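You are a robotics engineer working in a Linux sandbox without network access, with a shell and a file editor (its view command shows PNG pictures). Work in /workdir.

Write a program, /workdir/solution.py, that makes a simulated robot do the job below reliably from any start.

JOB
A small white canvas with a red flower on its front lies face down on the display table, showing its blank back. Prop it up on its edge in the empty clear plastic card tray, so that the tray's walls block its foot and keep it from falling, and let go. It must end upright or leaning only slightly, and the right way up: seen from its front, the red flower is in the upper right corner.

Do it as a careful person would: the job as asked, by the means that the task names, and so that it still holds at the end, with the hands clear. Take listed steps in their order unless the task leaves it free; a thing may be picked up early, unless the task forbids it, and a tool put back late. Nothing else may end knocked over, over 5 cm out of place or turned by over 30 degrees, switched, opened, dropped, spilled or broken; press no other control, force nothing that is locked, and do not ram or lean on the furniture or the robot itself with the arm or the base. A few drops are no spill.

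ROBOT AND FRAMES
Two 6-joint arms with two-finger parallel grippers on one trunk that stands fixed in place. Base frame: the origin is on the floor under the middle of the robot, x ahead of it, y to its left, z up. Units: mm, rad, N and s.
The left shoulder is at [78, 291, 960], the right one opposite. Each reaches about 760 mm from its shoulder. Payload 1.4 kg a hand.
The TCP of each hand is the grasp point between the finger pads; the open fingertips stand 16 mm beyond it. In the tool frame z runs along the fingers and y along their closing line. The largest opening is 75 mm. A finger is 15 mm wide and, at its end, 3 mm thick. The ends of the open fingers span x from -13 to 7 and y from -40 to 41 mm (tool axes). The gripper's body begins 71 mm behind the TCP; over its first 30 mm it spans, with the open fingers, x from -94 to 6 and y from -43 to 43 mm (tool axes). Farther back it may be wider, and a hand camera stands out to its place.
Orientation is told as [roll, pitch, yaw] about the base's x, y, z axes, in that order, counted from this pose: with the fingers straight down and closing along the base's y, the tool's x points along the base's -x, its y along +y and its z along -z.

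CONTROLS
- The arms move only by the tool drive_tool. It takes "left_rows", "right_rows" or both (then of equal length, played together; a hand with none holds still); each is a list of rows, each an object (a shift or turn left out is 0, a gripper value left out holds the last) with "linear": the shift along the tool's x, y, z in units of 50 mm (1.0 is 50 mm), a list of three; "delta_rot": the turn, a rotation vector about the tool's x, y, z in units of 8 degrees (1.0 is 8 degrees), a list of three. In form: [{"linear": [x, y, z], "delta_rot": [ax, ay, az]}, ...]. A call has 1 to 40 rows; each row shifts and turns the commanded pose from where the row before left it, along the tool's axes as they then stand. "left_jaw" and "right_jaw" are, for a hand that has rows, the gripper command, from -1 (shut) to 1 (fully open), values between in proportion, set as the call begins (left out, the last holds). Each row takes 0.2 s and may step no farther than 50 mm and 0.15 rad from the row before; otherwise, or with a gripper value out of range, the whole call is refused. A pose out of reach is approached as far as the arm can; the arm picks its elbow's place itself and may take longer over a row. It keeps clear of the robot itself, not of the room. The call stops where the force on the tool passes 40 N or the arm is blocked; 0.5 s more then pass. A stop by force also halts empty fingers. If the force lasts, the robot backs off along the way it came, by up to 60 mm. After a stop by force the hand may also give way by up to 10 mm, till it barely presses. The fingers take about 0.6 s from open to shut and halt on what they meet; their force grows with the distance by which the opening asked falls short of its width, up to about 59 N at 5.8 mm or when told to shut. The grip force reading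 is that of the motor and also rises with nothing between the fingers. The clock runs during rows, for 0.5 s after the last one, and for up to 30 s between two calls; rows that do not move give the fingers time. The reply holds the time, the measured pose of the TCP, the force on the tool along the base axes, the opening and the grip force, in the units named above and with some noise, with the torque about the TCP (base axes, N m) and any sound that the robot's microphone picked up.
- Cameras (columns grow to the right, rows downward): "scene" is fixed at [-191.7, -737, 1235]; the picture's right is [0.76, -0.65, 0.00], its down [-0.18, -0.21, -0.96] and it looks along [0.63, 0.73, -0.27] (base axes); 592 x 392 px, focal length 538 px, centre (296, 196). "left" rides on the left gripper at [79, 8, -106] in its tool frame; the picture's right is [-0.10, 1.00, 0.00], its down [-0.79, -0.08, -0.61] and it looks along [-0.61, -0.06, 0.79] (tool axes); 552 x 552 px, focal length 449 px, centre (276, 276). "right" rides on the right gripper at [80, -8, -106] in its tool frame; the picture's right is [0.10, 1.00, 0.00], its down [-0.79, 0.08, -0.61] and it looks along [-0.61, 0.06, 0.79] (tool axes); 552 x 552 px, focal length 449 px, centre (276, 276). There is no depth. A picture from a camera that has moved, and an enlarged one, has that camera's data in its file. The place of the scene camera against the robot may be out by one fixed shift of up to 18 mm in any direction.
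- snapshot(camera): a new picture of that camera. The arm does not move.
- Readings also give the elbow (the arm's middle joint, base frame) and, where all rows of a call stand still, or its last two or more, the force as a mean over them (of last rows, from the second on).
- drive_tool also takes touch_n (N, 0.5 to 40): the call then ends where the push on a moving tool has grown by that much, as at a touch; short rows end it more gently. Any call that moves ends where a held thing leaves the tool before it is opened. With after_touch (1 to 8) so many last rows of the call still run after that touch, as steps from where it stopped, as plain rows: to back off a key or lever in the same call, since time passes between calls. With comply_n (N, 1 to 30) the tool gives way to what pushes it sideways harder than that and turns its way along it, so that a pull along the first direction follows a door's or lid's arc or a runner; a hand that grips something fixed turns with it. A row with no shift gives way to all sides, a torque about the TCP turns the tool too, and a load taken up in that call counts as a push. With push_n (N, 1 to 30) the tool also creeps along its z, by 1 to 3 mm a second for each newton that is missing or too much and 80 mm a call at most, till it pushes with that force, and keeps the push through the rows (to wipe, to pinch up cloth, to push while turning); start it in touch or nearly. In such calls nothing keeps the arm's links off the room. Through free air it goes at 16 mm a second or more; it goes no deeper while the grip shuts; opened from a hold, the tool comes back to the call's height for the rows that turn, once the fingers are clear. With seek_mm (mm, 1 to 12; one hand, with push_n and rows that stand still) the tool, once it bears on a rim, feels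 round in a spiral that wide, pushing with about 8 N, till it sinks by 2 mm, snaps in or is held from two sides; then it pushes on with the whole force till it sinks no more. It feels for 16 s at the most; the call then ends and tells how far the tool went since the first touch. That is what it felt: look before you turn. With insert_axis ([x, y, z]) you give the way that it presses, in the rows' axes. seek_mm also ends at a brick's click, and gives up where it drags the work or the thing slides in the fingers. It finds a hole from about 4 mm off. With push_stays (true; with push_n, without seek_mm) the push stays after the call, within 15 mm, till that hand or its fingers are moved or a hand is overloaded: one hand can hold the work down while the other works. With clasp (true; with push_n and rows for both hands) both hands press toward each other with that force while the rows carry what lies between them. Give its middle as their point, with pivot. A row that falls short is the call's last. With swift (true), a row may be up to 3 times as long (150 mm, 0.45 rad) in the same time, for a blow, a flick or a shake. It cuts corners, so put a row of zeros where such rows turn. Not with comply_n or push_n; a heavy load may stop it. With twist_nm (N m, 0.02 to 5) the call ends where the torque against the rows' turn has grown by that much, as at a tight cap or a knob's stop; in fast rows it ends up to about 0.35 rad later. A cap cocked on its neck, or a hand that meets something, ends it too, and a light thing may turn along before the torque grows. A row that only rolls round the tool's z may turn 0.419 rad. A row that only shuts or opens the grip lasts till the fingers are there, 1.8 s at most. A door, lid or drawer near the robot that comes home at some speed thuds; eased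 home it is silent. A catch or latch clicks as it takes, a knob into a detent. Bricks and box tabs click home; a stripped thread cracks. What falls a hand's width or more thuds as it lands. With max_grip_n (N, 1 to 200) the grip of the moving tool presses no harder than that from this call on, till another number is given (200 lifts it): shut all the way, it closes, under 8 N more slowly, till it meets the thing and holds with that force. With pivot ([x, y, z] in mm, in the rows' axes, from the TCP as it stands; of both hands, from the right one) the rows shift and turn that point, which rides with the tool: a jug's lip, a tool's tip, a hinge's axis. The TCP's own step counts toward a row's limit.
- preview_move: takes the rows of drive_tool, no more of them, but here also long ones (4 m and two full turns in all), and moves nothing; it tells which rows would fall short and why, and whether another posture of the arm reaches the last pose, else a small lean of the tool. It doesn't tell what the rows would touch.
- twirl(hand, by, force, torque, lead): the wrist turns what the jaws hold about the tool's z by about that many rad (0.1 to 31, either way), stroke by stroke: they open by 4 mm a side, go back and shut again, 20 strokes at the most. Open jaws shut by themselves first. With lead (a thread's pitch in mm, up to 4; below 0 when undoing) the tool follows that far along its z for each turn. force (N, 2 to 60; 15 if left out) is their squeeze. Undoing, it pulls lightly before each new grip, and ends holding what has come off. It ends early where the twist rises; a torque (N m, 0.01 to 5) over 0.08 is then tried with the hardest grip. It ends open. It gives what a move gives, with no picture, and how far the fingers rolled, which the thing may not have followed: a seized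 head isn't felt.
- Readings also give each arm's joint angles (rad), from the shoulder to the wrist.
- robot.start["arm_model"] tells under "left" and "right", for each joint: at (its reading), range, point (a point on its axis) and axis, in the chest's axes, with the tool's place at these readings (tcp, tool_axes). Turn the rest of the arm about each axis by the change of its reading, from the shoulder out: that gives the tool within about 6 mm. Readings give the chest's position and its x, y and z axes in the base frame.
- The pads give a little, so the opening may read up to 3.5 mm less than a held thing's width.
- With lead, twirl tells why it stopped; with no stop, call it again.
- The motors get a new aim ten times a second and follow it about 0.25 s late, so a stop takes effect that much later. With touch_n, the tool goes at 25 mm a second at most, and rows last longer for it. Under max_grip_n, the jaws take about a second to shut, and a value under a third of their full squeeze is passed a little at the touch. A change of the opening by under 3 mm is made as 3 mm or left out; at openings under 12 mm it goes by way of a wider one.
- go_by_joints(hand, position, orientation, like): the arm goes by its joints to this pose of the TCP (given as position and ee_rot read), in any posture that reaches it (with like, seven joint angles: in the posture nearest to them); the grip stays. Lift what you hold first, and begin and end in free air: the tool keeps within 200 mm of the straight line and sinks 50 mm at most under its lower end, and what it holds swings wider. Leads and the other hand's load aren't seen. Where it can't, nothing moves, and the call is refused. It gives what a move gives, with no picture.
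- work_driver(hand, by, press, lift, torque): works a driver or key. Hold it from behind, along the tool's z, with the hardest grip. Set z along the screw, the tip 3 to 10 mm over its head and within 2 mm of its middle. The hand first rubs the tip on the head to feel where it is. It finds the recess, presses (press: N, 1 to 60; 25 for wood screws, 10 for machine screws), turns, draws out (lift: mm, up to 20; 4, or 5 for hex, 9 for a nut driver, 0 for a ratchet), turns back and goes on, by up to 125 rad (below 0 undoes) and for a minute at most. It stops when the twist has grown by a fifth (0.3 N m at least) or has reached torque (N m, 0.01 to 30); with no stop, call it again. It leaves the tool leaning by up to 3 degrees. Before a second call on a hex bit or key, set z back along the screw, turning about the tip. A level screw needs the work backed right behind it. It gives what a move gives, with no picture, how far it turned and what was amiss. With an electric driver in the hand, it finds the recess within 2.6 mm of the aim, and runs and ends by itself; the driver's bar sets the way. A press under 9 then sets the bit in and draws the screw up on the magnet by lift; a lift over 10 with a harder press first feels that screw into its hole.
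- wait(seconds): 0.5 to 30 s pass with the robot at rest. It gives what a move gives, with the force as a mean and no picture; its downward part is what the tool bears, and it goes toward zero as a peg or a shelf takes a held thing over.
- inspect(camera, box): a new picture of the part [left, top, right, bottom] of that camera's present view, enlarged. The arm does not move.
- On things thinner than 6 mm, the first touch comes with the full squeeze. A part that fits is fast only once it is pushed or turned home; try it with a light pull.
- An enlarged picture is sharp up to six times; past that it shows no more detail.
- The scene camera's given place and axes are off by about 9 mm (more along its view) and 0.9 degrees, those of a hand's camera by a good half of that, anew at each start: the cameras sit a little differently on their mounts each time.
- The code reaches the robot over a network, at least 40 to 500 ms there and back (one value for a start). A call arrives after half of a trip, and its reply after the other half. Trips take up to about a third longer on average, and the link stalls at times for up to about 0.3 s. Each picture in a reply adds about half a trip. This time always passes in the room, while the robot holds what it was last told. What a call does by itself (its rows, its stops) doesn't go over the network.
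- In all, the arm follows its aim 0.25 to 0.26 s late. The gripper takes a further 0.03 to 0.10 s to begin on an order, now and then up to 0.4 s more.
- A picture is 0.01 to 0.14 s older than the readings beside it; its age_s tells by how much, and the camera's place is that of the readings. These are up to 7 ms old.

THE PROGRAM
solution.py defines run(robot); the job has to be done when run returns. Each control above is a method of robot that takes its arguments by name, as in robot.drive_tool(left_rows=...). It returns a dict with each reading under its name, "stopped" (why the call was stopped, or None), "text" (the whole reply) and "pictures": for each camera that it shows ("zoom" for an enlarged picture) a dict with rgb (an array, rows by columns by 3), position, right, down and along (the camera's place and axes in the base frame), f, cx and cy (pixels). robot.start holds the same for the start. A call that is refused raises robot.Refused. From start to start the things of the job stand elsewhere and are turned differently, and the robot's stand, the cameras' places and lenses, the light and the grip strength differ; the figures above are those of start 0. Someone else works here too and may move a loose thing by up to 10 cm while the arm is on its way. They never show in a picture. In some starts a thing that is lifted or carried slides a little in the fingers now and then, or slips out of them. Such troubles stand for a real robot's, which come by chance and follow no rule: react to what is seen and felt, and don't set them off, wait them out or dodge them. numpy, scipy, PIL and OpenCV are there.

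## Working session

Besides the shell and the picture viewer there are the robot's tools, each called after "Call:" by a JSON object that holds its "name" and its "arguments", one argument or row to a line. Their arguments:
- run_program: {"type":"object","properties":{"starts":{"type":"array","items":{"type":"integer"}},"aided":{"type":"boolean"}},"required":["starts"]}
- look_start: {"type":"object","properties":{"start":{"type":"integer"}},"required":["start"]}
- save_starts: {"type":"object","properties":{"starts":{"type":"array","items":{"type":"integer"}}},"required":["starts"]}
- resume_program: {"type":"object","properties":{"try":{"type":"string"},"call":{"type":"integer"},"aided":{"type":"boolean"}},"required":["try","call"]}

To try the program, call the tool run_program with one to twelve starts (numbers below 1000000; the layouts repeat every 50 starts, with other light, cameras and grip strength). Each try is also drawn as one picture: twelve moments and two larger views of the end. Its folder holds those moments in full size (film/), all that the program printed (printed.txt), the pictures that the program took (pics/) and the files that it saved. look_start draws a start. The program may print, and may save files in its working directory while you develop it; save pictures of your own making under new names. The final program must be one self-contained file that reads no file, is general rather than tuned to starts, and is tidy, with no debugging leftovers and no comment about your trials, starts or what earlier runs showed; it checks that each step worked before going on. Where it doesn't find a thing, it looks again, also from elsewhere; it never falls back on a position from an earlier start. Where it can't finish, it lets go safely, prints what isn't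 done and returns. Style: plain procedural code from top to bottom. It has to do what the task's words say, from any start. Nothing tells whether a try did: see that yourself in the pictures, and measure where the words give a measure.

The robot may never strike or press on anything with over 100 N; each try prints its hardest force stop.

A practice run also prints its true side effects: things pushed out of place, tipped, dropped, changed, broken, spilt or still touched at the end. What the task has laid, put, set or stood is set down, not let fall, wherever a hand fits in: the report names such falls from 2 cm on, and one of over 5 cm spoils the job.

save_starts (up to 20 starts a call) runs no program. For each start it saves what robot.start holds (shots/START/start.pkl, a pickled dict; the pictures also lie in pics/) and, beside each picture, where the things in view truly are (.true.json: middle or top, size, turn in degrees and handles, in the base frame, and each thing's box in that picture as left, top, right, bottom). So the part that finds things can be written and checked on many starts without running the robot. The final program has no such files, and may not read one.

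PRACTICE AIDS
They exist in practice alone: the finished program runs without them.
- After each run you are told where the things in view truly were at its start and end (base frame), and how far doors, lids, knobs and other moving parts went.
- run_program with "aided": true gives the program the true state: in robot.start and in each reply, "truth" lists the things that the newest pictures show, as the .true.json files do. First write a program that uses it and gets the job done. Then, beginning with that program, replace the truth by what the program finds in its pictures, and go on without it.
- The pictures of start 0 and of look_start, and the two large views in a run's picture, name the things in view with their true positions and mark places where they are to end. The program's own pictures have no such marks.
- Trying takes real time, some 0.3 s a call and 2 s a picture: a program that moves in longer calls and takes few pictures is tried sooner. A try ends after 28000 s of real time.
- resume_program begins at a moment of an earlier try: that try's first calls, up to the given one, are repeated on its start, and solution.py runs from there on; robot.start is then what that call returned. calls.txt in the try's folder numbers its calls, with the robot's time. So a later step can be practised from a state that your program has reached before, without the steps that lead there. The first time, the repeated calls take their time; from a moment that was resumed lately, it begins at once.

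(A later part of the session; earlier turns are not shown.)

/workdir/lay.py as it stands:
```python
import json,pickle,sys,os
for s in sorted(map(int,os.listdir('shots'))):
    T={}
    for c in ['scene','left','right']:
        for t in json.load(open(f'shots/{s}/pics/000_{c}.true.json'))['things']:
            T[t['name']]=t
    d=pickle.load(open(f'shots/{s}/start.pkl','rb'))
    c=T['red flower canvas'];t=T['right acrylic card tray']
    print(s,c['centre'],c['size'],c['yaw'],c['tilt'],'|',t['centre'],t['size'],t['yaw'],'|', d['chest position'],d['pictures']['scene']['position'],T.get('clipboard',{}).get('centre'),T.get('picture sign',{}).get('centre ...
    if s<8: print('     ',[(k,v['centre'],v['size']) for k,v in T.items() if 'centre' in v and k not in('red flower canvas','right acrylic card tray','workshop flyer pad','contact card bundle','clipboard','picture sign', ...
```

View /workdir/pics/m_left.png

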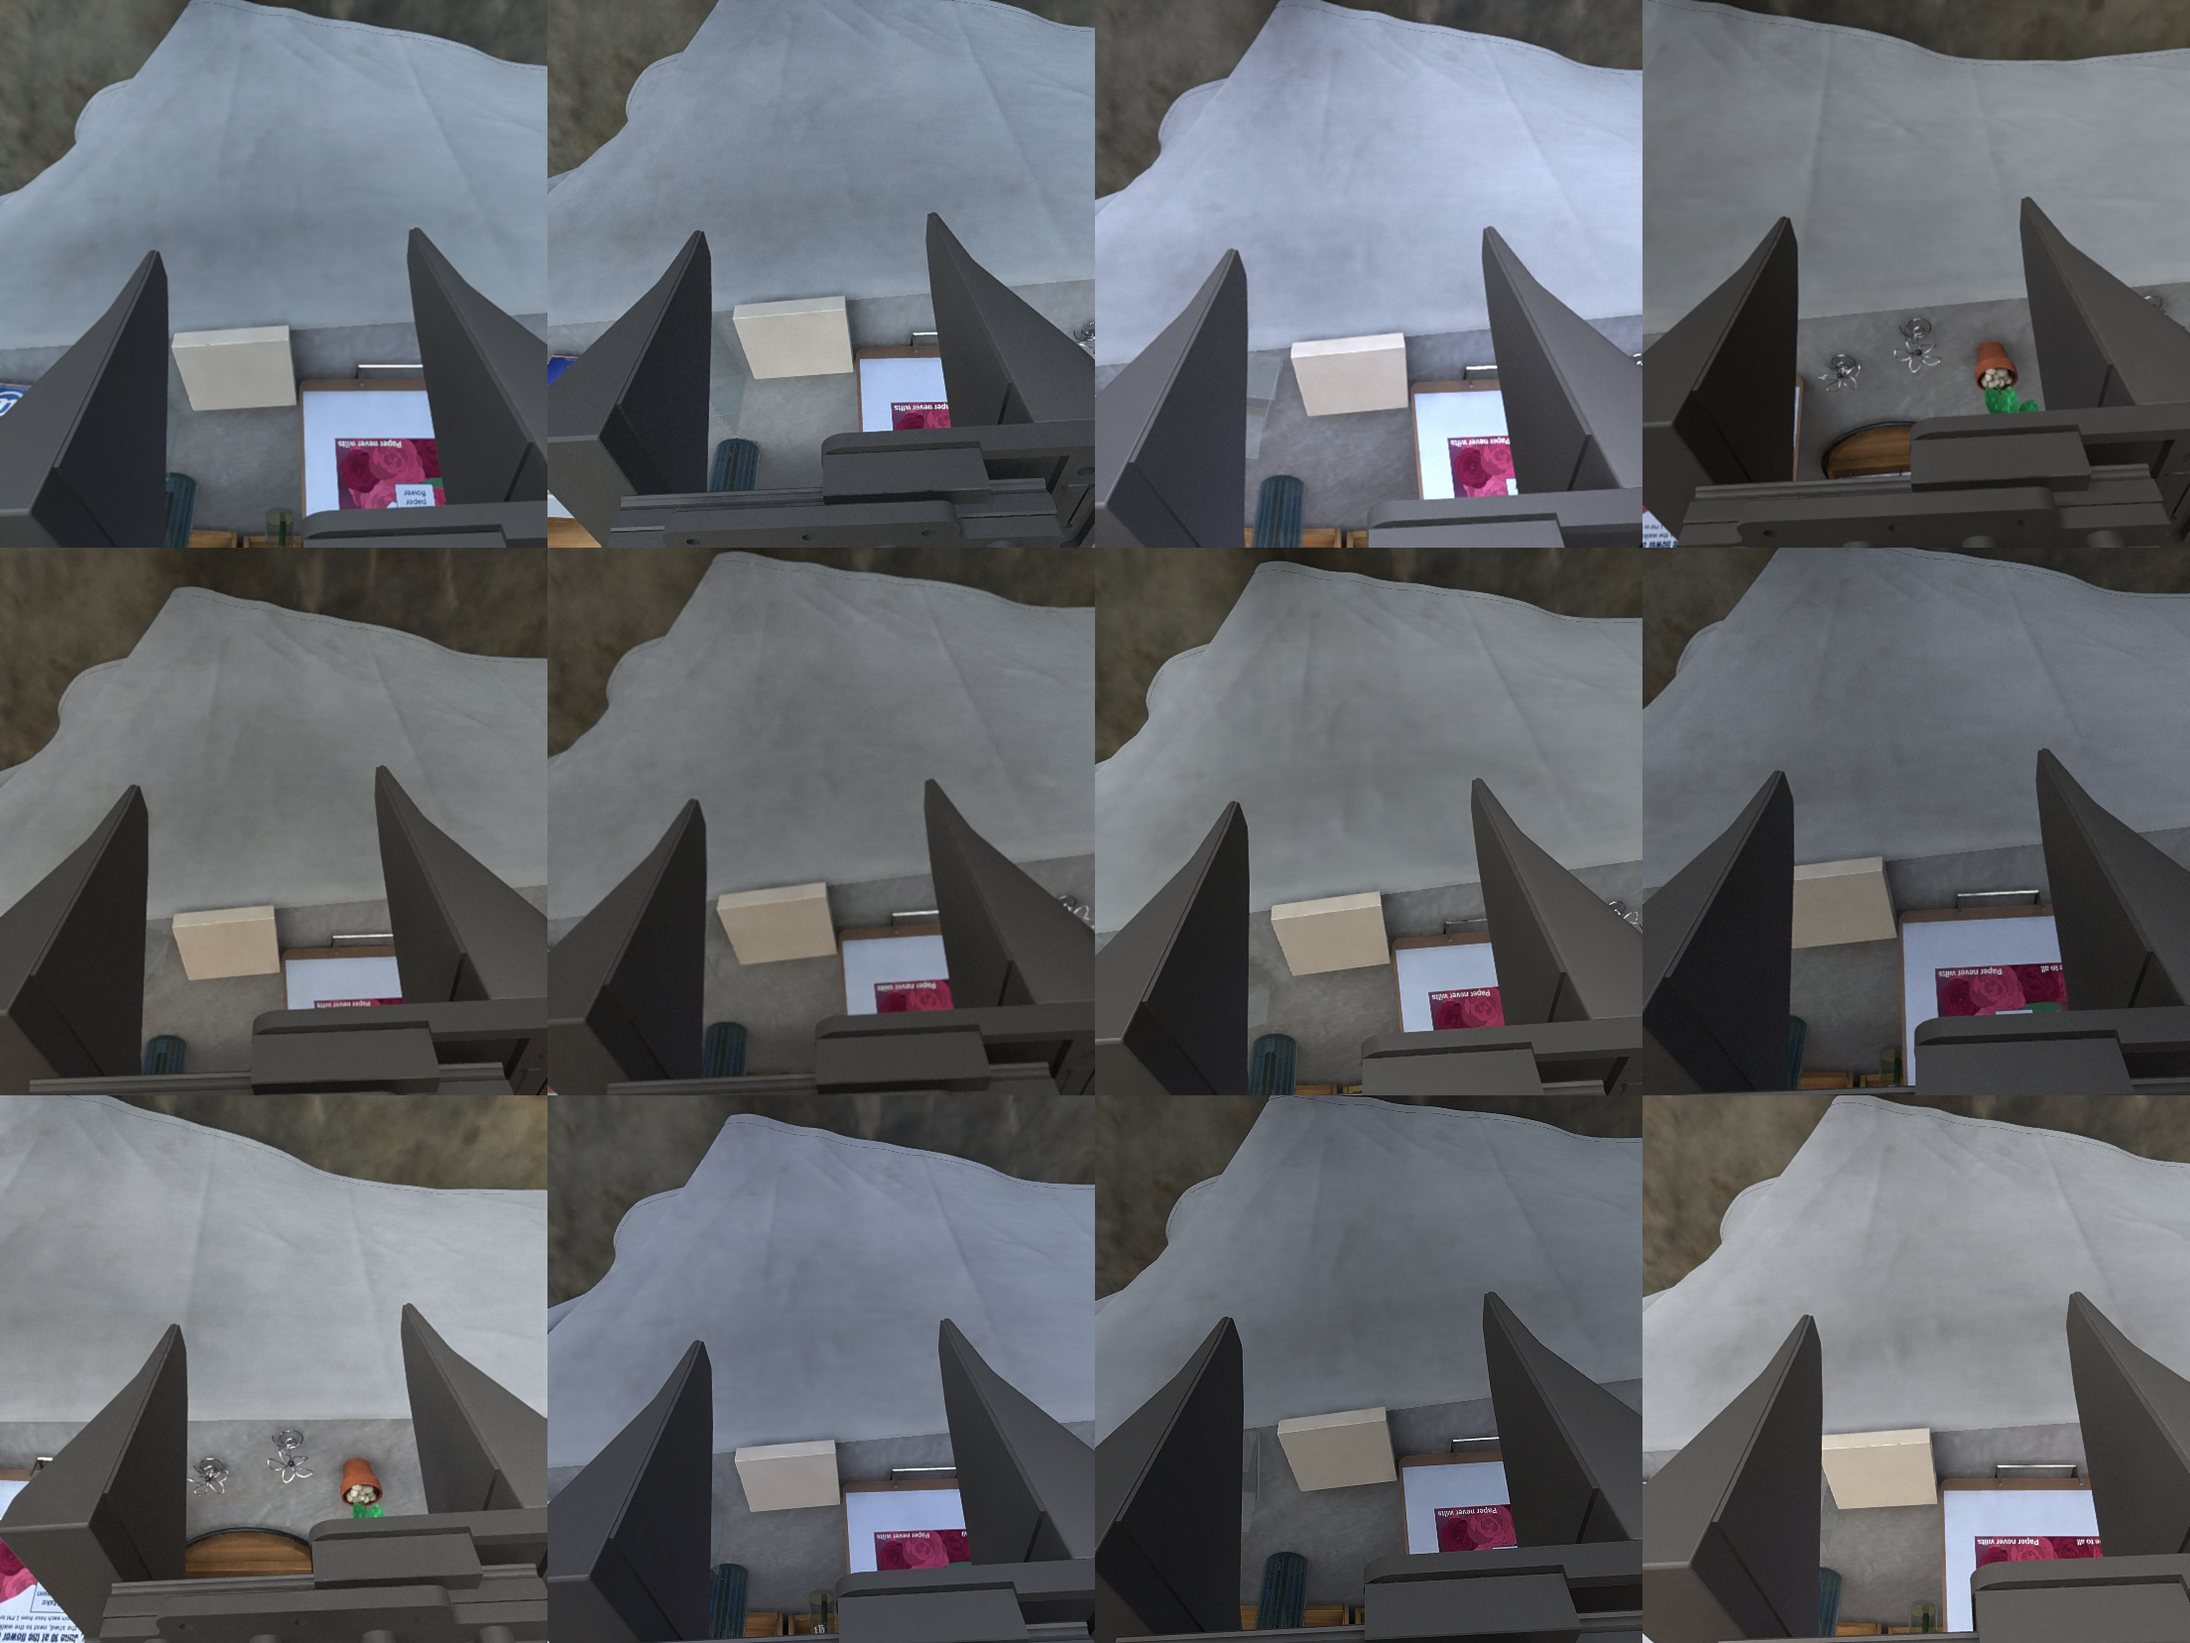

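```bash
cd /workdir; sed -i '$d' lay.py; python3 lay.py
```

```text
0 [592.0, 81.0, 752.0] [108.0, 25.0, 122.0] 180.0 90 | [629.0, -49.0, 785.0] [120.0, 62.0, 90.0] 13.0 | [0.0, -0.0, 960.0] [-191.7 -737.  1235. ] [696.0, 252.0, 889.0] [664.0, -202.0, 826.0]
1 [593.0, 81.0, 752.0] [108.0, 25.0, 122.0] 180.0 90 | [608.0, -35.0, 785.0] [120.0, 62.0, 90.0] 9.0 | [0.2, 0.1, 960.0] [  46.  -931.9 1084.9] [697.0, 252.0, 889.0] [664.0, -202.0, 826.0]
2 [643.0, 81.0, 752.0] [108.0, 25.0, 122.0] 180.0 90 | [656.0, -46.0, 785.0] [120.0, 62.0, 90.0] 158.0 | [-0.0, -0.1, 959.9] [ 791.6 -604.1 1195.9] None [714.0, -202.0, 826.0]
3 [592.0, -19.0, 752.0] [108.0, 25.0, 122.0] 180.0 90 | [611.0, -166.0, 785.0] [120.0, 62.0, 90.0] -167.0 | [-0.0, -0.1, 960.0] [  15.9 -573.6 1071.1] None [664.0, -302.0, 826.0]
4 [643.0, 31.0, 752.0] [108.0, 25.0, 122.0] 180.0 90 | [666.0, -102.0, 785.0] [120.0, 62.0, 90.0] 145.0 | [0.0, -0.0, 960.0] [ 809.4 -645.5 1214. ] None [714.0, -252.0, 826.0]
5 [643.0, 31.0, 752.0] [108.0, 25.0, 122.0] 180.0 90 | [640.0, -105.0, 785.0] [120.0, 62.0, 90.0] 88.0 | [-0.0, 0.1, 959.9] [  71.4 -955.4 1193. ] None [714.0, -252.0, 826.0]
6 [643.0, 81.0, 752.0] [108.0, 25.0, 122.0] 180.0 90 | [686.0, -64.0, 785.0] [120.0, 62.0, 90.0] -160.0 | [-0.2, 0.1, 960.0] [ 395.3  716.4 1107. ] None [714.0, -202.0, 826.0]
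7 [593.0, 31.0, 752.0] [108.0, 25.0, 122.0] 180.0 90 | [600.0, -105.0, 785.0] [120.0, 62.0, 90.0] 144.0 | [-0.1, 0.0, 959.8] [ 157.6  555.4 1144.4] [697.0, 202.0, 889.0] [664.0, -252.0, 826.0]
8 [593.0, 31.0, 752.0] [108.0, 25.0, 122.0] 180.0 90 | [641.0, -109.0, 785.0] [120.0, 62.0, 90.0] 177.0 | [-0.0, 0.1, 959.9] [-227.6 -765.5 1135.9] None [664.0, -252.0, 826.0]
9 [643.0, 31.0, 752.0] [108.0, 25.0, 122.0] 180.0 90 | [674.0, -111.0, 785.0] [120.0, 62.0, 90.0] 7.0 | [-0.1, -0.0, 959.8] [  44.6 -608.9 1049.4] None [714.0, -252.0, 826.0]
10 [592.0, -19.0, 752.0] [108.0, 25.0, 122.0] 180.0 90 | [602.0, -156.0, 785.0] [120.0, 62.0, 90.0] 162.0 | [-0.0, 0.2, 959.8] [ 446.3  611.8 1166.5] None [664.0, -302.0, 826.0]
11 [592.0, -19.0, 752.0] [108.0, 25.0, 122.0] 180.0 90 | [661.0, -154.0, 785.0] [120.0, 62.0, 90.0] 90.0 | [0.0, 0.2, 959.9] [ 140.4 -677.5 1182.9] None [664.0, -302.0, 826.0]
12 [643.0, 31.0, 752.0] [108.0, 25.0, 122.0] 180.0 90 | [663.0, -94.0, 785.0] [120.0, 62.0, 90.0] 2.0 | [0.1, -0.1, 960.0] [  80.7  862.6 1370.7] None None
13 [593.0, 31.0, 752.0] [108.0, 25.0, 122.0] 180.0 90 | [615.0, -111.0, 785.0] [120.0, 62.0, 90.0] 170.0 | [-0.1, 0.2, 960.1] [-250.   756.4 1162.7] None [664.0, -252.0, 826.0]
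14 [643.0, 31.0, 752.0] [108.0, 25.0, 122.0] 180.0 90 | [661.0, -133.0, 785.0] [120.0, 62.0, 90.0] 1.0 | [0.0, 0.1, 960.0] [-145.1 -764.  1367.7] None [714.0, -252.0, 826.0]
15 [593.0, 31.0, 752.0] [108.0, 25.0, 122.0] 180.0 90 | [612.0, -94.0, 785.0] [120.0, 62.0, 90.0] 166.0 | [-0.0, -0.1, 960.0] [  88.7  532.1 1158.5] [697.0, 202.0, 889.0] [664.0, -252.0, 826.0]
16 [643.0, 81.0, 752.0] [108.0, 25.0, 122.0] 180.0 90 | [679.0, -60.0, 785.0] [120.0, 62.0, 90.0] -149.0 | [-0.1, 0.0, 960.0] [ -12.5  956.3 1129.5] None [714.0, -202.0, 826.0]
17 [592.0, -19.0, 752.0] [108.0, 25.0, 122.0] 180.0 90 | [622.0, -149.0, 785.0] [120.0, 62.0, 90.0] -19.0 | [0.1, 0.2, 960.0] [ 147.8  538.7 1108.7] [696.0, 152.0, 889.0] [664.0, -302.0, 826.0]
18 [593.0, 81.0, 752.0] [108.0, 25.0, 122.0] 180.0 90 | [638.0, -52.0, 785.0] [120.0, 62.0, 90.0] -4.0 | [0.0, 0.0, 960.1] [  55.3  537.5 1068.7] [697.0, 252.0, 889.0] [664.0, -202.0, 826.0]
19 [593.0, 31.0, 752.0] [108.0, 25.0, 122.0] 180.0 90 | [634.0, -125.0, 785.0] [120.0, 62.0, 90.0] -174.0 | [0.0, 0.0, 959.9] [ 583.8 -625.2 1238.2] None [664.0, -252.0, 826.0]
20 [593.0, 31.0, 752.0] [108.0, 25.0, 122.0] 180.0 90 | [633.0, -89.0, 785.0] [120.0, 62.0, 90.0] -3.0 | [0.1, -0.1, 959.8] [ 143.9 -609.6 1209.1] None [664.0, -252.0, 826.0]
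21 [593.0, 31.0, 752.0] [108.0, 25.0, 122.0] 180.0 90 | [634.0, -110.0, 785.0] [120.0, 62.0, 90.0] 151.0 | [0.1, 0.1, 960.0] [-154.9  831.6 1105.4] [697.0, 202.0, 889.0] [664.0, -252.0, 826.0]
22 [593.0, 31.0, 752.0] [108.0, 25.0, 122.0] 180.0 90 | [602.0, -112.0, 785.0] [120.0, 62.0, 90.0] 8.0 | [-0.1, -0.2, 959.9] [ 154.7  951.3 1272.4] [697.0, 202.0, 889.0] [664.0, -252.0, 826.0]
23 [593.0, 31.0, 752.0] [108.0, 25.0, 122.0] 180.0 90 | [607.0, -97.0, 785.0] [120.0, 62.0, 90.0] 178.0 | [0.1, 0.0, 960.1] [ 190.  -546.7 1240.1] None [664.0, -252.0, 826.0]
24 [593.0, 31.0, 752.0] [108.0, 25.0, 122.0] 180.0 90 | [619.0, -92.0, 785.0] [120.0, 62.0, 90.0] -10.0 | [0.0, -0.1, 960.0] [ 133.6 -581.  1190.9] [697.0, 202.0, 889.0] [664.0, -252.0, 826.0]Traceback (most recent call last):
  File "/workdir/lay.py", line 8, in <module>
    c=T['red flower canvas'];t=T['right acrylic card tray']
                               ~^^^^^^^^^^^^^^^^^^^^^^^^^^^
KeyError: 'right acrylic card tray'
```

Call:
{"name": "save_starts", "arguments": {
  "starts": [30,31,32,33,34,35,36,37,38,39,40,41,42,43,44,45,46,47,48,49]
}}

```text
shots/30: start.pkl, pics/000_scene.true.json, pics/000_right.true.json, pics/000_left.true.json
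shots/31: start.pkl, pics/000_scene.true.json, pics/000_right.true.json, pics/000_left.true.json
shots/32: start.pkl, pics/000_scene.true.json, pics/000_right.true.json, pics/000_left.true.json
shots/33: start.pkl, pics/000_scene.true.json, pics/000_right.true.json, pics/000_left.true.json
shots/34: start.pkl, pics/000_scene.true.json, pics/000_right.true.json, pics/000_left.true.json
shots/35: start.pkl, pics/000_scene.true.json, pics/000_right.true.json, pics/000_left.true.json
shots/36: start.pkl, pics/000_scene.true.json, pics/000_right.true.json, pics/000_left.true.json
shots/37: start.pkl, pics/000_scene.true.json, pics/000_right.true.json, pics/000_left.true.json
shots/38: start.pkl, pics/000_scene.true.json, pics/000_right.true.json, pics/000_left.true.json
shots/39: start.pkl, pics/000_scene.true.json, pics/000_right.true.json, pics/000_left.true.json
shots/40: start.pkl, pics/000_scene.true.json, pics/000_right.true.json, pics/000_left.true.json
shots/41: start.pkl, pics/000_scene.true.json, pics/000_right.true.json, pics/000_left.true.json
shots/42: start.pkl, pics/000_scene.true.json, pics/000_right.true.json, pics/000_left.true.json
shots/43: start.pkl, pics/000_scene.true.json, pics/000_right.true.json, pics/000_left.true.json
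shots/44: start.pkl, pics/000_scene.true.json, pics/000_right.true.json, pics/000_left.true.json
shots/45: start.pkl, pics/000_scene.true.json, pics/000_right.true.json, pics/000_left.true.json
shots/46: start.pkl, pics/000_scene.true.json, pics/000_right.true.json, pics/000_left.true.json
shots/47: start.pkl, pics/000_scene.true.json, pics/000_right.true.json, pics/000_left.true.json
shots/48: start.pkl, pics/000_scene.true.json, pics/000_right.true.json, pics/000_left.true.json
shots/49: start.pkl, pics/000_scene.true.json, pics/000_right.true.json, pics/000_left.true.json
```

```bash
cd /workdir; cat > lay.py <<'E'
import json,pickle,sys,os
for s in sorted(map(int,os.listdir('shots'))):
    T={}
    for c in ['scene','left','right']:
        for t in json.load(open(f'shots/{s}/pics/000_{c}.true.json'))['things']:
            T[t['name']]=t
    c=T.get('red flower canvas',{});t=T.get('right acrylic card tray',{})
    rel=[t['centre'][i]-c['centre'][i] for i in range(2)] if t and c else None
    print(s,c.get('centre'),c.get('yaw'),c.get('tilt'),'|',t.get('centre'),t.get('yaw'),rel, T.get('right card tray'))
E
python3 lay.py; cat shots/7/pics/000_scene.true.json
```

```text
0 [592.0, 81.0, 752.0] 180.0 90 | [629.0, -49.0, 785.0] 13.0 [37.0, -130.0] {'name': 'right card tray', 'top': [629.0, -49.0, 742.0], 'size': [110.0, 54.0], 'yaw': 13.0}
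1 [593.0, 81.0, 752.0] 180.0 90 | [608.0, -35.0, 785.0] 9.0 [15.0, -116.0] {'name': 'right card tray', 'top': [608.0, -35.0, 742.0], 'size': [110.0, 54.0], 'yaw': 9.0}
2 [643.0, 81.0, 752.0] 180.0 90 | [656.0, -46.0, 785.0] 158.0 [13.0, -127.0] None
3 [592.0, -19.0, 752.0] 180.0 90 | [611.0, -166.0, 785.0] -167.0 [19.0, -147.0] {'name': 'right card tray', 'top': [611.0, -166.0, 742.0], 'size': [110.0, 54.0], 'yaw': -167.0}
4 [643.0, 31.0, 752.0] 180.0 90 | [666.0, -102.0, 785.0] 145.0 [23.0, -133.0] {'name': 'right card tray', 'top': [666.0, -102.0, 742.0], 'size': [110.0, 54.0], 'yaw': 145.0}
5 [643.0, 31.0, 752.0] 180.0 90 | [640.0, -105.0, 785.0] 88.0 [-3.0, -136.0] {'name': 'right card tray', 'top': [640.0, -105.0, 742.0], 'size': [110.0, 54.0], 'yaw': 88.0}
6 [643.0, 81.0, 752.0] 180.0 90 | [686.0, -64.0, 785.0] -160.0 [43.0, -145.0] {'name': 'right card tray', 'top': [686.0, -64.0, 742.0], 'size': [110.0, 54.0], 'yaw': -160.0}
7 [593.0, 31.0, 752.0] 180.0 90 | [600.0, -105.0, 785.0] 144.0 [7.0, -136.0] {'name': 'right card tray', 'top': [600.0, -105.0, 742.0], 'size': [110.0, 54.0], 'yaw': 144.0}
8 [593.0, 31.0, 752.0] 180.0 90 | [641.0, -109.0, 785.0] 177.0 [48.0, -140.0] {'name': 'right card tray', 'top': [641.0, -109.0, 742.0], 'size': [110.0, 54.0], 'yaw': 177.0}
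9 [643.0, 31.0, 752.0] 180.0 90 | [674.0, -111.0, 785.0] 7.0 [31.0, -142.0] {'name': 'right card tray', 'top': [674.0, -111.0, 742.0], 'size': [110.0, 54.0], 'yaw': 7.0}
10 [592.0, -19.0, 752.0] 180.0 90 | [602.0, -156.0, 785.0] 162.0 [10.0, -137.0] {'name': 'right card tray', 'top': [602.0, -156.0, 742.0], 'size': [110.0, 54.0], 'yaw': 162.0}
11 [592.0, -19.0, 752.0] 180.0 90 | [661.0, -154.0, 785.0] 90.0 [69.0, -135.0] {'name': 'right card tray', 'top': [661.0, -154.0, 742.0], 'size': [110.0, 54.0], 'yaw': 90.0}
12 [643.0, 31.0, 752.0] 180.0 90 | [663.0, -94.0, 785.0] 2.0 [20.0, -125.0] {'name': 'right card tray', 'top': [663.0, -94.0, 742.0], 'size': [110.0, 54.0], 'yaw': 2.0}
13 [593.0, 31.0, 752.0] 180.0 90 | [615.0, -111.0, 785.0] 170.0 [22.0, -142.0] {'name': 'right card tray', 'top': [615.0, -111.0, 742.0], 'size': [110.0, 54.0], 'yaw': 170.0}
14 [643.0, 31.0, 752.0] 180.0 90 | [661.0, -133.0, 785.0] 1.0 [18.0, -164.0] {'name': 'right card tray', 'top': [661.0, -133.0, 742.0], 'size': [110.0, 54.0], 'yaw': 1.0}
15 [593.0, 31.0, 752.0] 180.0 90 | [612.0, -94.0, 785.0] 166.0 [19.0, -125.0] {'name': 'right card tray', 'top': [612.0, -94.0, 742.0], 'size': [110.0, 54.0], 'yaw': 166.0}
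16 [643.0, 81.0, 752.0] 180.0 90 | [679.0, -60.0, 785.0] -149.0 [36.0, -141.0] {'name': 'right card tray', 'top': [679.0, -60.0, 742.0], 'size': [110.0, 54.0], 'yaw': -149.0}
17 [592.0, -19.0, 752.0] 180.0 90 | [622.0, -149.0, 785.0] -19.0 [30.0, -130.0] {'name': 'right card tray', 'top': [622.0, -149.0, 742.0], 'size': [110.0, 54.0], 'yaw': -19.0}
18 [593.0, 81.0, 752.0] 180.0 90 | [638.0, -52.0, 785.0] -4.0 [45.0, -133.0] {'name': 'right card tray', 'top': [638.0, -52.0, 742.0], 'size': [110.0, 54.0], 'yaw': -4.0}
19 [593.0, 31.0, 752.0] 180.0 90 | [634.0, -125.0, 785.0] -174.0 [41.0, -156.0] {'name': 'right card tray', 'top': [634.0, -125.0, 742.0], 'size': [110.0, 54.0], 'yaw': -174.0}
20 [593.0, 31.0, 752.0] 180.0 90 | [633.0, -89.0, 785.0] -3.0 [40.0, -120.0] {'name': 'right card tray', 'top': [633.0, -89.0, 742.0], 'size': [110.0, 54.0], 'yaw': -3.0}
21 [593.0, 31.0, 752.0] 180.0 90 | [634.0, -110.0, 785.0] 151.0 [41.0, -141.0] {'name': 'right card tray', 'top': [634.0, -110.0, 742.0], 'size': [110.0, 54.0], 'yaw': 151.0}
22 [593.0, 31.0, 752.0] 180.0 90 | [602.0, -112.0, 785.0] 8.0 [9.0, -143.0] {'name': 'right card tray', 'top': [602.0, -112.0, 742.0], 'size': [110.0, 54.0], 'yaw': 8.0}
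23 [593.0, 31.0, 752.0] 180.0 90 | [607.0, -97.0, 785.0] 178.0 [14.0, -128.0] {'name': 'right card tray', 'top': [607.0, -97.0, 742.0], 'size': [110.0, 54.0], 'yaw': 178.0}
24 [593.0, 31.0, 752.0] 180.0 90 | [619.0, -92.0, 785.0] -10.0 [26.0, -123.0] {'name': 'right card tray', 'top': [619.0, -92.0, 742.0], 'size': [110.0, 54.0], 'yaw': -10.0}
25 [642.0, 81.0, 752.0] -180.0 90 | None None None {'name': 'right card tray', 'top': [751.0, -10.0, 742.0], 'size': [110.0, 54.0], 'yaw': 1.0}
26 [593.0, 31.0, 752.0] 180.0 90 | [606.0, -112.0, 785.0] 157.0 [13.0, -143.0] {'name': 'right card tray', 'top': [606.0, -112.0, 742.0], 'size': [110.0, 54.0], 'yaw': 157.0}
27 [593.0, 31.0, 752.0] 180.0 90 | [622.0, -98.0, 785.0] 8.0 [29.0, -129.0] {'name': 'right card tray', 'top': [622.0, -98.0, 742.0], 'size': [110.0, 54.0], 'yaw': 8.0}
28 [593.0, 31.0, 752.0] 180.0 90 | [629.0, -104.0, 785.0] 92.0 [36.0, -135.0] {'name': 'right card tray', 'top': [629.0, -104.0, 742.0], 'size': [110.0, 54.0], 'yaw': 92.0}
29 [643.0, 31.0, 752.0] 180.0 90 | [654.0, -106.0, 785.0] 170.0 [11.0, -137.0] {'name': 'right card tray', 'top': [654.0, -106.0, 742.0], 'size': [110.0, 54.0], 'yaw': 170.0}
30 [593.0, 81.0, 752.0] 180.0 90 | [630.0, -64.0, 785.0] 4.0 [37.0, -145.0] {'name': 'right card tray', 'top': [630.0, -64.0, 742.0], 'size': [110.0, 54.0], 'yaw': 4.0}
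31 [643.0, 31.0, 752.0] 180.0 90 | None None None {'name': 'right card tray', 'top': [668.0, -119.0, 742.0], 'size': [110.0, 54.0], 'yaw': -14.0}
32 [592.0, -19.0, 752.0] 180.0 90 | [629.0, -162.0, 785.0] 160.0 [37.0, -143.0] {'name': 'right card tray', 'top': [629.0, -162.0, 742.0], 'size': [110.0, 54.0], 'yaw': 160.0}
33 [642.0, -19.0, 752.0] -180.0 90 | None None None {'name': 'right card tray', 'top': [751.0, -110.0, 742.0], 'size': [110.0, 54.0], 'yaw': 1.0}
34 [642.0, 31.0, 752.0] -180.0 90 | None None None {'name': 'right card tray', 'top': [751.0, -60.0, 742.0], 'size': [110.0, 54.0], 'yaw': 1.0}
35 [592.0, 81.0, 752.0] -180.0 90 | None None None {'name': 'right card tray', 'top': [701.0, -10.0, 742.0], 'size': [110.0, 54.0], 'yaw': 1.0}
36 [592.0, -19.0, 752.0] -180.0 90 | None None None {'name': 'right card tray', 'top': [701.0, -110.0, 742.0], 'size': [110.0, 54.0], 'yaw': 1.0}
37 [592.0, 31.0, 752.0] -180.0 90 | None None None {'name': 'right card tray', 'top': [701.0, -60.0, 742.0], 'size': [110.0, 54.0], 'yaw': 1.0}
38 [642.0, -19.0, 752.0] -180.0 90 | None None None {'name': 'right card tray', 'top': [751.0, -110.0, 742.0], 'size': [110.0, 54.0], 'yaw': 1.0}
39 [642.0, 31.0, 752.0] -180.0 90 | None None None {'name': 'right card tray', 'top': [751.0, -60.0, 742.0], 'size': [110.0, 54.0], 'yaw': 1.0}
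40 [592.0, 81.0, 752.0] -180.0 90 | None None None {'name': 'right card tray', 'top': [701.0, -10.0, 742.0], 'size': [110.0, 54.0], 'yaw': 1.0}
41 [592.0, -19.0, 752.0] -180.0 90 | None None None {'name': 'right card tray', 'top': [701.0, -110.0, 742.0], 'size': [110.0, 54.0], 'yaw': 1.0}
42 [592.0, 31.0, 752.0] -180.0 90 | None None None {'name': 'right card tray', 'top': [701.0, -60.0, 742.0], 'size': [110.0, 54.0], 'yaw': 1.0}
43 [642.0, 31.0, 752.0] -180.0 90 | None None None {'name': 'right card tray', 'top': [751.0, -60.0, 742.0], 'size': [110.0, 54.0], 'yaw': 1.0}
44 [592.0, 81.0, 752.0] -180.0 90 | None None None {'name': 'right card tray', 'top': [701.0, -10.0, 742.0], 'size': [110.0, 54.0], 'yaw': 1.0}
45 [592.0, -19.0, 752.0] -180.0 90 | None None None {'name': 'right card tray', 'top': [701.0, -110.0, 742.0], 'size': [110.0, 54.0], 'yaw': 1.0}
46 [592.0, 31.0, 752.0] -180.0 90 | None None None {'name': 'right card tray', 'top': [701.0, -60.0, 742.0], 'size': [110.0, 54.0], 'yaw': 1.0}
47 [592.0, 31.0, 752.0] -180.0 90 | None None None {'name': 'right card tray', 'top': [701.0, -60.0, 742.0], 'size': [110.0, 54.0], 'yaw': 1.0}
48 [592.0, 31.0, 752.0] -180.0 90 | None None None {'name': 'right card tray', 'top': [701.0, -60.0, 742.0], 'size': [110.0, 54.0], 'yaw': 1.0}
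49 [592.0, 31.0, 752.0] -180.0 90 | None None None {'name': 'right card tray', 'top': [701.0, -60.0, 742.0], 'size': [110.0, 54.0], 'yaw': 1.0}
{"time_s": 0.0, "things": [{"name": "red flower canvas", "centre": [593.0, 31.0, 752.0], "size": [108.0, 25.0, 122.0], "yaw": 180.0, "tilt": 90, "foot_top_z": [740.0, 765.0], "box": [132, 285, 242, 358]}, {"name": "right card tray", "top": [600.0, -105.0, 742.0], "size": [110.0, 54.0], "yaw": 144.0}, {"name": "contact card bundle", "centre": [611.0, -239.0, 773.0], "size": [78.0, 14.0, 62.0], "yaw": -104.0, "tilt": 0, "foot_top_z": [742.0, 804.0], "box": [250, 216, 285, 261]}, {"name": "right acrylic card tray", "centre": [600.0, -105.0, 785.0], "size": [120.0, 62.0, 90.0], "yaw": 144.0, "tilt": 0, "foot_top_z": [740.0, 830.0], "box": [205, 221, 267, 301]}, {"name": "picture sign", "centre": [664.0, -252.0, 826.0], "size": [128.0, 77.0, 171.0], "yaw": -104.0, "tilt": 0, "foot_top_z": [740.0, 911.0], "box": [210, 164, 280, 263]}, {"name": "business card stand", "centre": [611.0, -239.0, 760.0], "size": [90.0, 24.0, 40.0], "yaw": -104.0, "tilt": 0, "foot_top_z": [740.0, 780.0], "box": [246, 242, 288, 263]}, {"name": "workshop flyer pad", "centre": [693.0, 202.0, 887.0], "size": [216.0, 1.0, 279.0], "yaw": -95.0, "tilt": 23, "foot_top_z": [759.0, 1016.0], "box": [0, 134, 134, 392]}, {"name": "clipboard", "centre": [697.0, 202.0, 889.0], "size": [225.0, 3.0, 315.0], "yaw": -95.0, "tilt": 23, "foot_top_z": [744.0, 1035.0], "box": [0, 119, 137, 392]}, {"name": "small clear bottle", "centre": [634.0, -388.0, 789.0], "size": [52.0, 52.0, 98.0], "yaw": -90.0, "tilt": 0, "foot_top_z": [740.0, 838.0], "box": [280, 196, 305, 231]}, {"name": "clipboard clip", "centre": [738.0, 199.0, 1015.0], "handles": [[749.0, 198.0, 1059.0]], "moves": "turns",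 "axis": [0.09, 1.0, 0.0], "pivot": [744.0, 198.0, 1026.0], "now": -1.1, "shut_open": [-3.0, 25.0], "box": [0, 138, 44, 166]}, {"name": "wire easel", "centre": [709.0, 201.0, 834.0], "size": [94.0, 191.0, 189.0], "yaw": -95.0, "tilt": 0, "foot_top_z": [740.0, 929.0], "box": [40, 351, 110, 392]}]}
```

```bash
cd /workdir; python3 -c "
from PIL import Image
import pickle
S=[25,31,33,34,35,36,37,40,47,48,49,28]
for c in ['scene','right']:
    ims=[Image.fromarray(pickle.load(open(f'/workdir/shots/{s}/start.pkl','rb'))['pictures'][c]['rgb']) for s in S]
    w,h=ims[0].size
    M=Image.new('RGB',(w*3,h*4)) if c=='scene' else Image.new('RGB',(w*4,h*3))
    n=3 if c=='scene' else 4
    for i,im in enumerate(ims): M.paste(im,((i%n)*w,(i//n)*h))
    M.save(f'/workdir/pics/m_{c}.png')
"; cat shots/35/pics/000_scene.true.json; echo; cat shots/31/pics/000_right.true.json
```

```text
{"time_s": 0.0, "things": [{"name": "red flower canvas", "centre": [592.0, 81.0, 752.0], "size": [108.0, 25.0, 122.0], "yaw": -180.0, "tilt": 90, "foot_top_z": [740.0, 765.0], "box": [292, 259, 364, 296]}, {"name": "right card tray", "top": [701.0, -10.0, 742.0], "size": [110.0, 54.0], "yaw": 1.0}, {"name": "black loop flower", "centre": [614.0, -313.0, 836.0], "size": [82.0, 64.0, 179.0], "yaw": -89.0, "tilt": 3, "foot_top_z": [744.0, 927.0], "box": [456, 253, 503, 312]}, {"name": "contact card bundle", "centre": [611.0, -189.0, 773.0], "size": [78.0, 14.0, 62.0], "yaw": -104.0, "tilt": 0, "foot_top_z": [742.0, 804.0], "box": [405, 289, 436, 341]}, {"name": "workshop flyer pad", "centre": [693.0, 252.0, 887.0], "size": [216.0, 1.0, 279.0], "yaw": -95.0, "tilt": 23, "foot_top_z": [759.0, 1016.0], "box": [287, 137, 367, 261]}, {"name": "clipboard", "centre": [697.0, 252.0, 889.0], "size": [225.0, 3.0, 315.0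], "yaw": -95.0, "tilt": 23, "foot_top_z": [744.0, 1035.0], "box": [285, 130, 371, 262]}, {"name": "picture sign", "centre": [664.0, -202.0, 826.0], "size": [128.0, 77.0, 171.0], "yaw": -104.0, "tilt": 0, "foot_top_z": [740.0, 911.0], "box": [416, 228, 480, 347]}, {"name": "business card stand", "centre": [611.0, -189.0, 760.0], "size": [90.0, 24.0, 40.0], "yaw": -104.0, "tilt": 0, "foot_top_z": [740.0, 780.0], "box": [403, 315, 439, 344]}, {"name": "clipboard clip", "centre": [738.0, 249.0, 1015.0], "handles": [[749.0, 248.0, 1059.0]], "moves": "turns", "axis": [0.09, 1.0, 0.0], "pivot": [744.0, 248.0, 1026.0], "now": -1.1, "shut_open": [-3.0, 25.0], "box": [323, 119, 356, 156]}, {"name": "wire easel", "centre": [709.0, 251.0, 834.0], "size": [94.0, 191.0, 189.0], "yaw": -95.0, "tilt": 0, "foot_top_z": [740.0, 929.0], "box": [287, 201, 370, 262]}, {"name": "wire flower", "centre": [630.0, 419.0, 762.0], "size": [51.0, 42.0, 44.0], "yaw": -90.0, "tilt": 0, "foot_top_z": [740.0, 784.0], "box": [265, 222, 278, 240]}, {"name": "small clear bottle", "centre": [634.0, -338.0, 789.0], "size": [52.0, 52.0, 98.0], "yaw": -90.0, "tilt": 0, "foot_top_z": [740.0, 838.0], "box": [479, 306, 517, 376]}]}
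{"time_s": 0.0, "things": [{"name": "red flower canvas", "centre": [643.0, 31.0, 752.0], "size": [108.0, 25.0, 122.0], "yaw": 180.0, "tilt": 90, "foot_top_z": [740.0, 765.0], "box": [351, 340, 373, 408]}, {"name": "right card tray", "top": [668.0, -119.0, 742.0], "size": [110.0, 54.0], "yaw": -14.0}, {"name": "wire flower", "centre": [630.0, 466.0, 771.0], "size": [51.0, 42.0, 63.0], "yaw": -102.0, "tilt": 0, "foot_top_z": [740.0, 803.0]}, {"name": "black loop flower", "centre": [664.0, -363.0, 836.0], "size": [82.0, 64.0, 179.0], "yaw": -89.0, "tilt": 3, "foot_top_z": [744.0, 927.0]}]}
```

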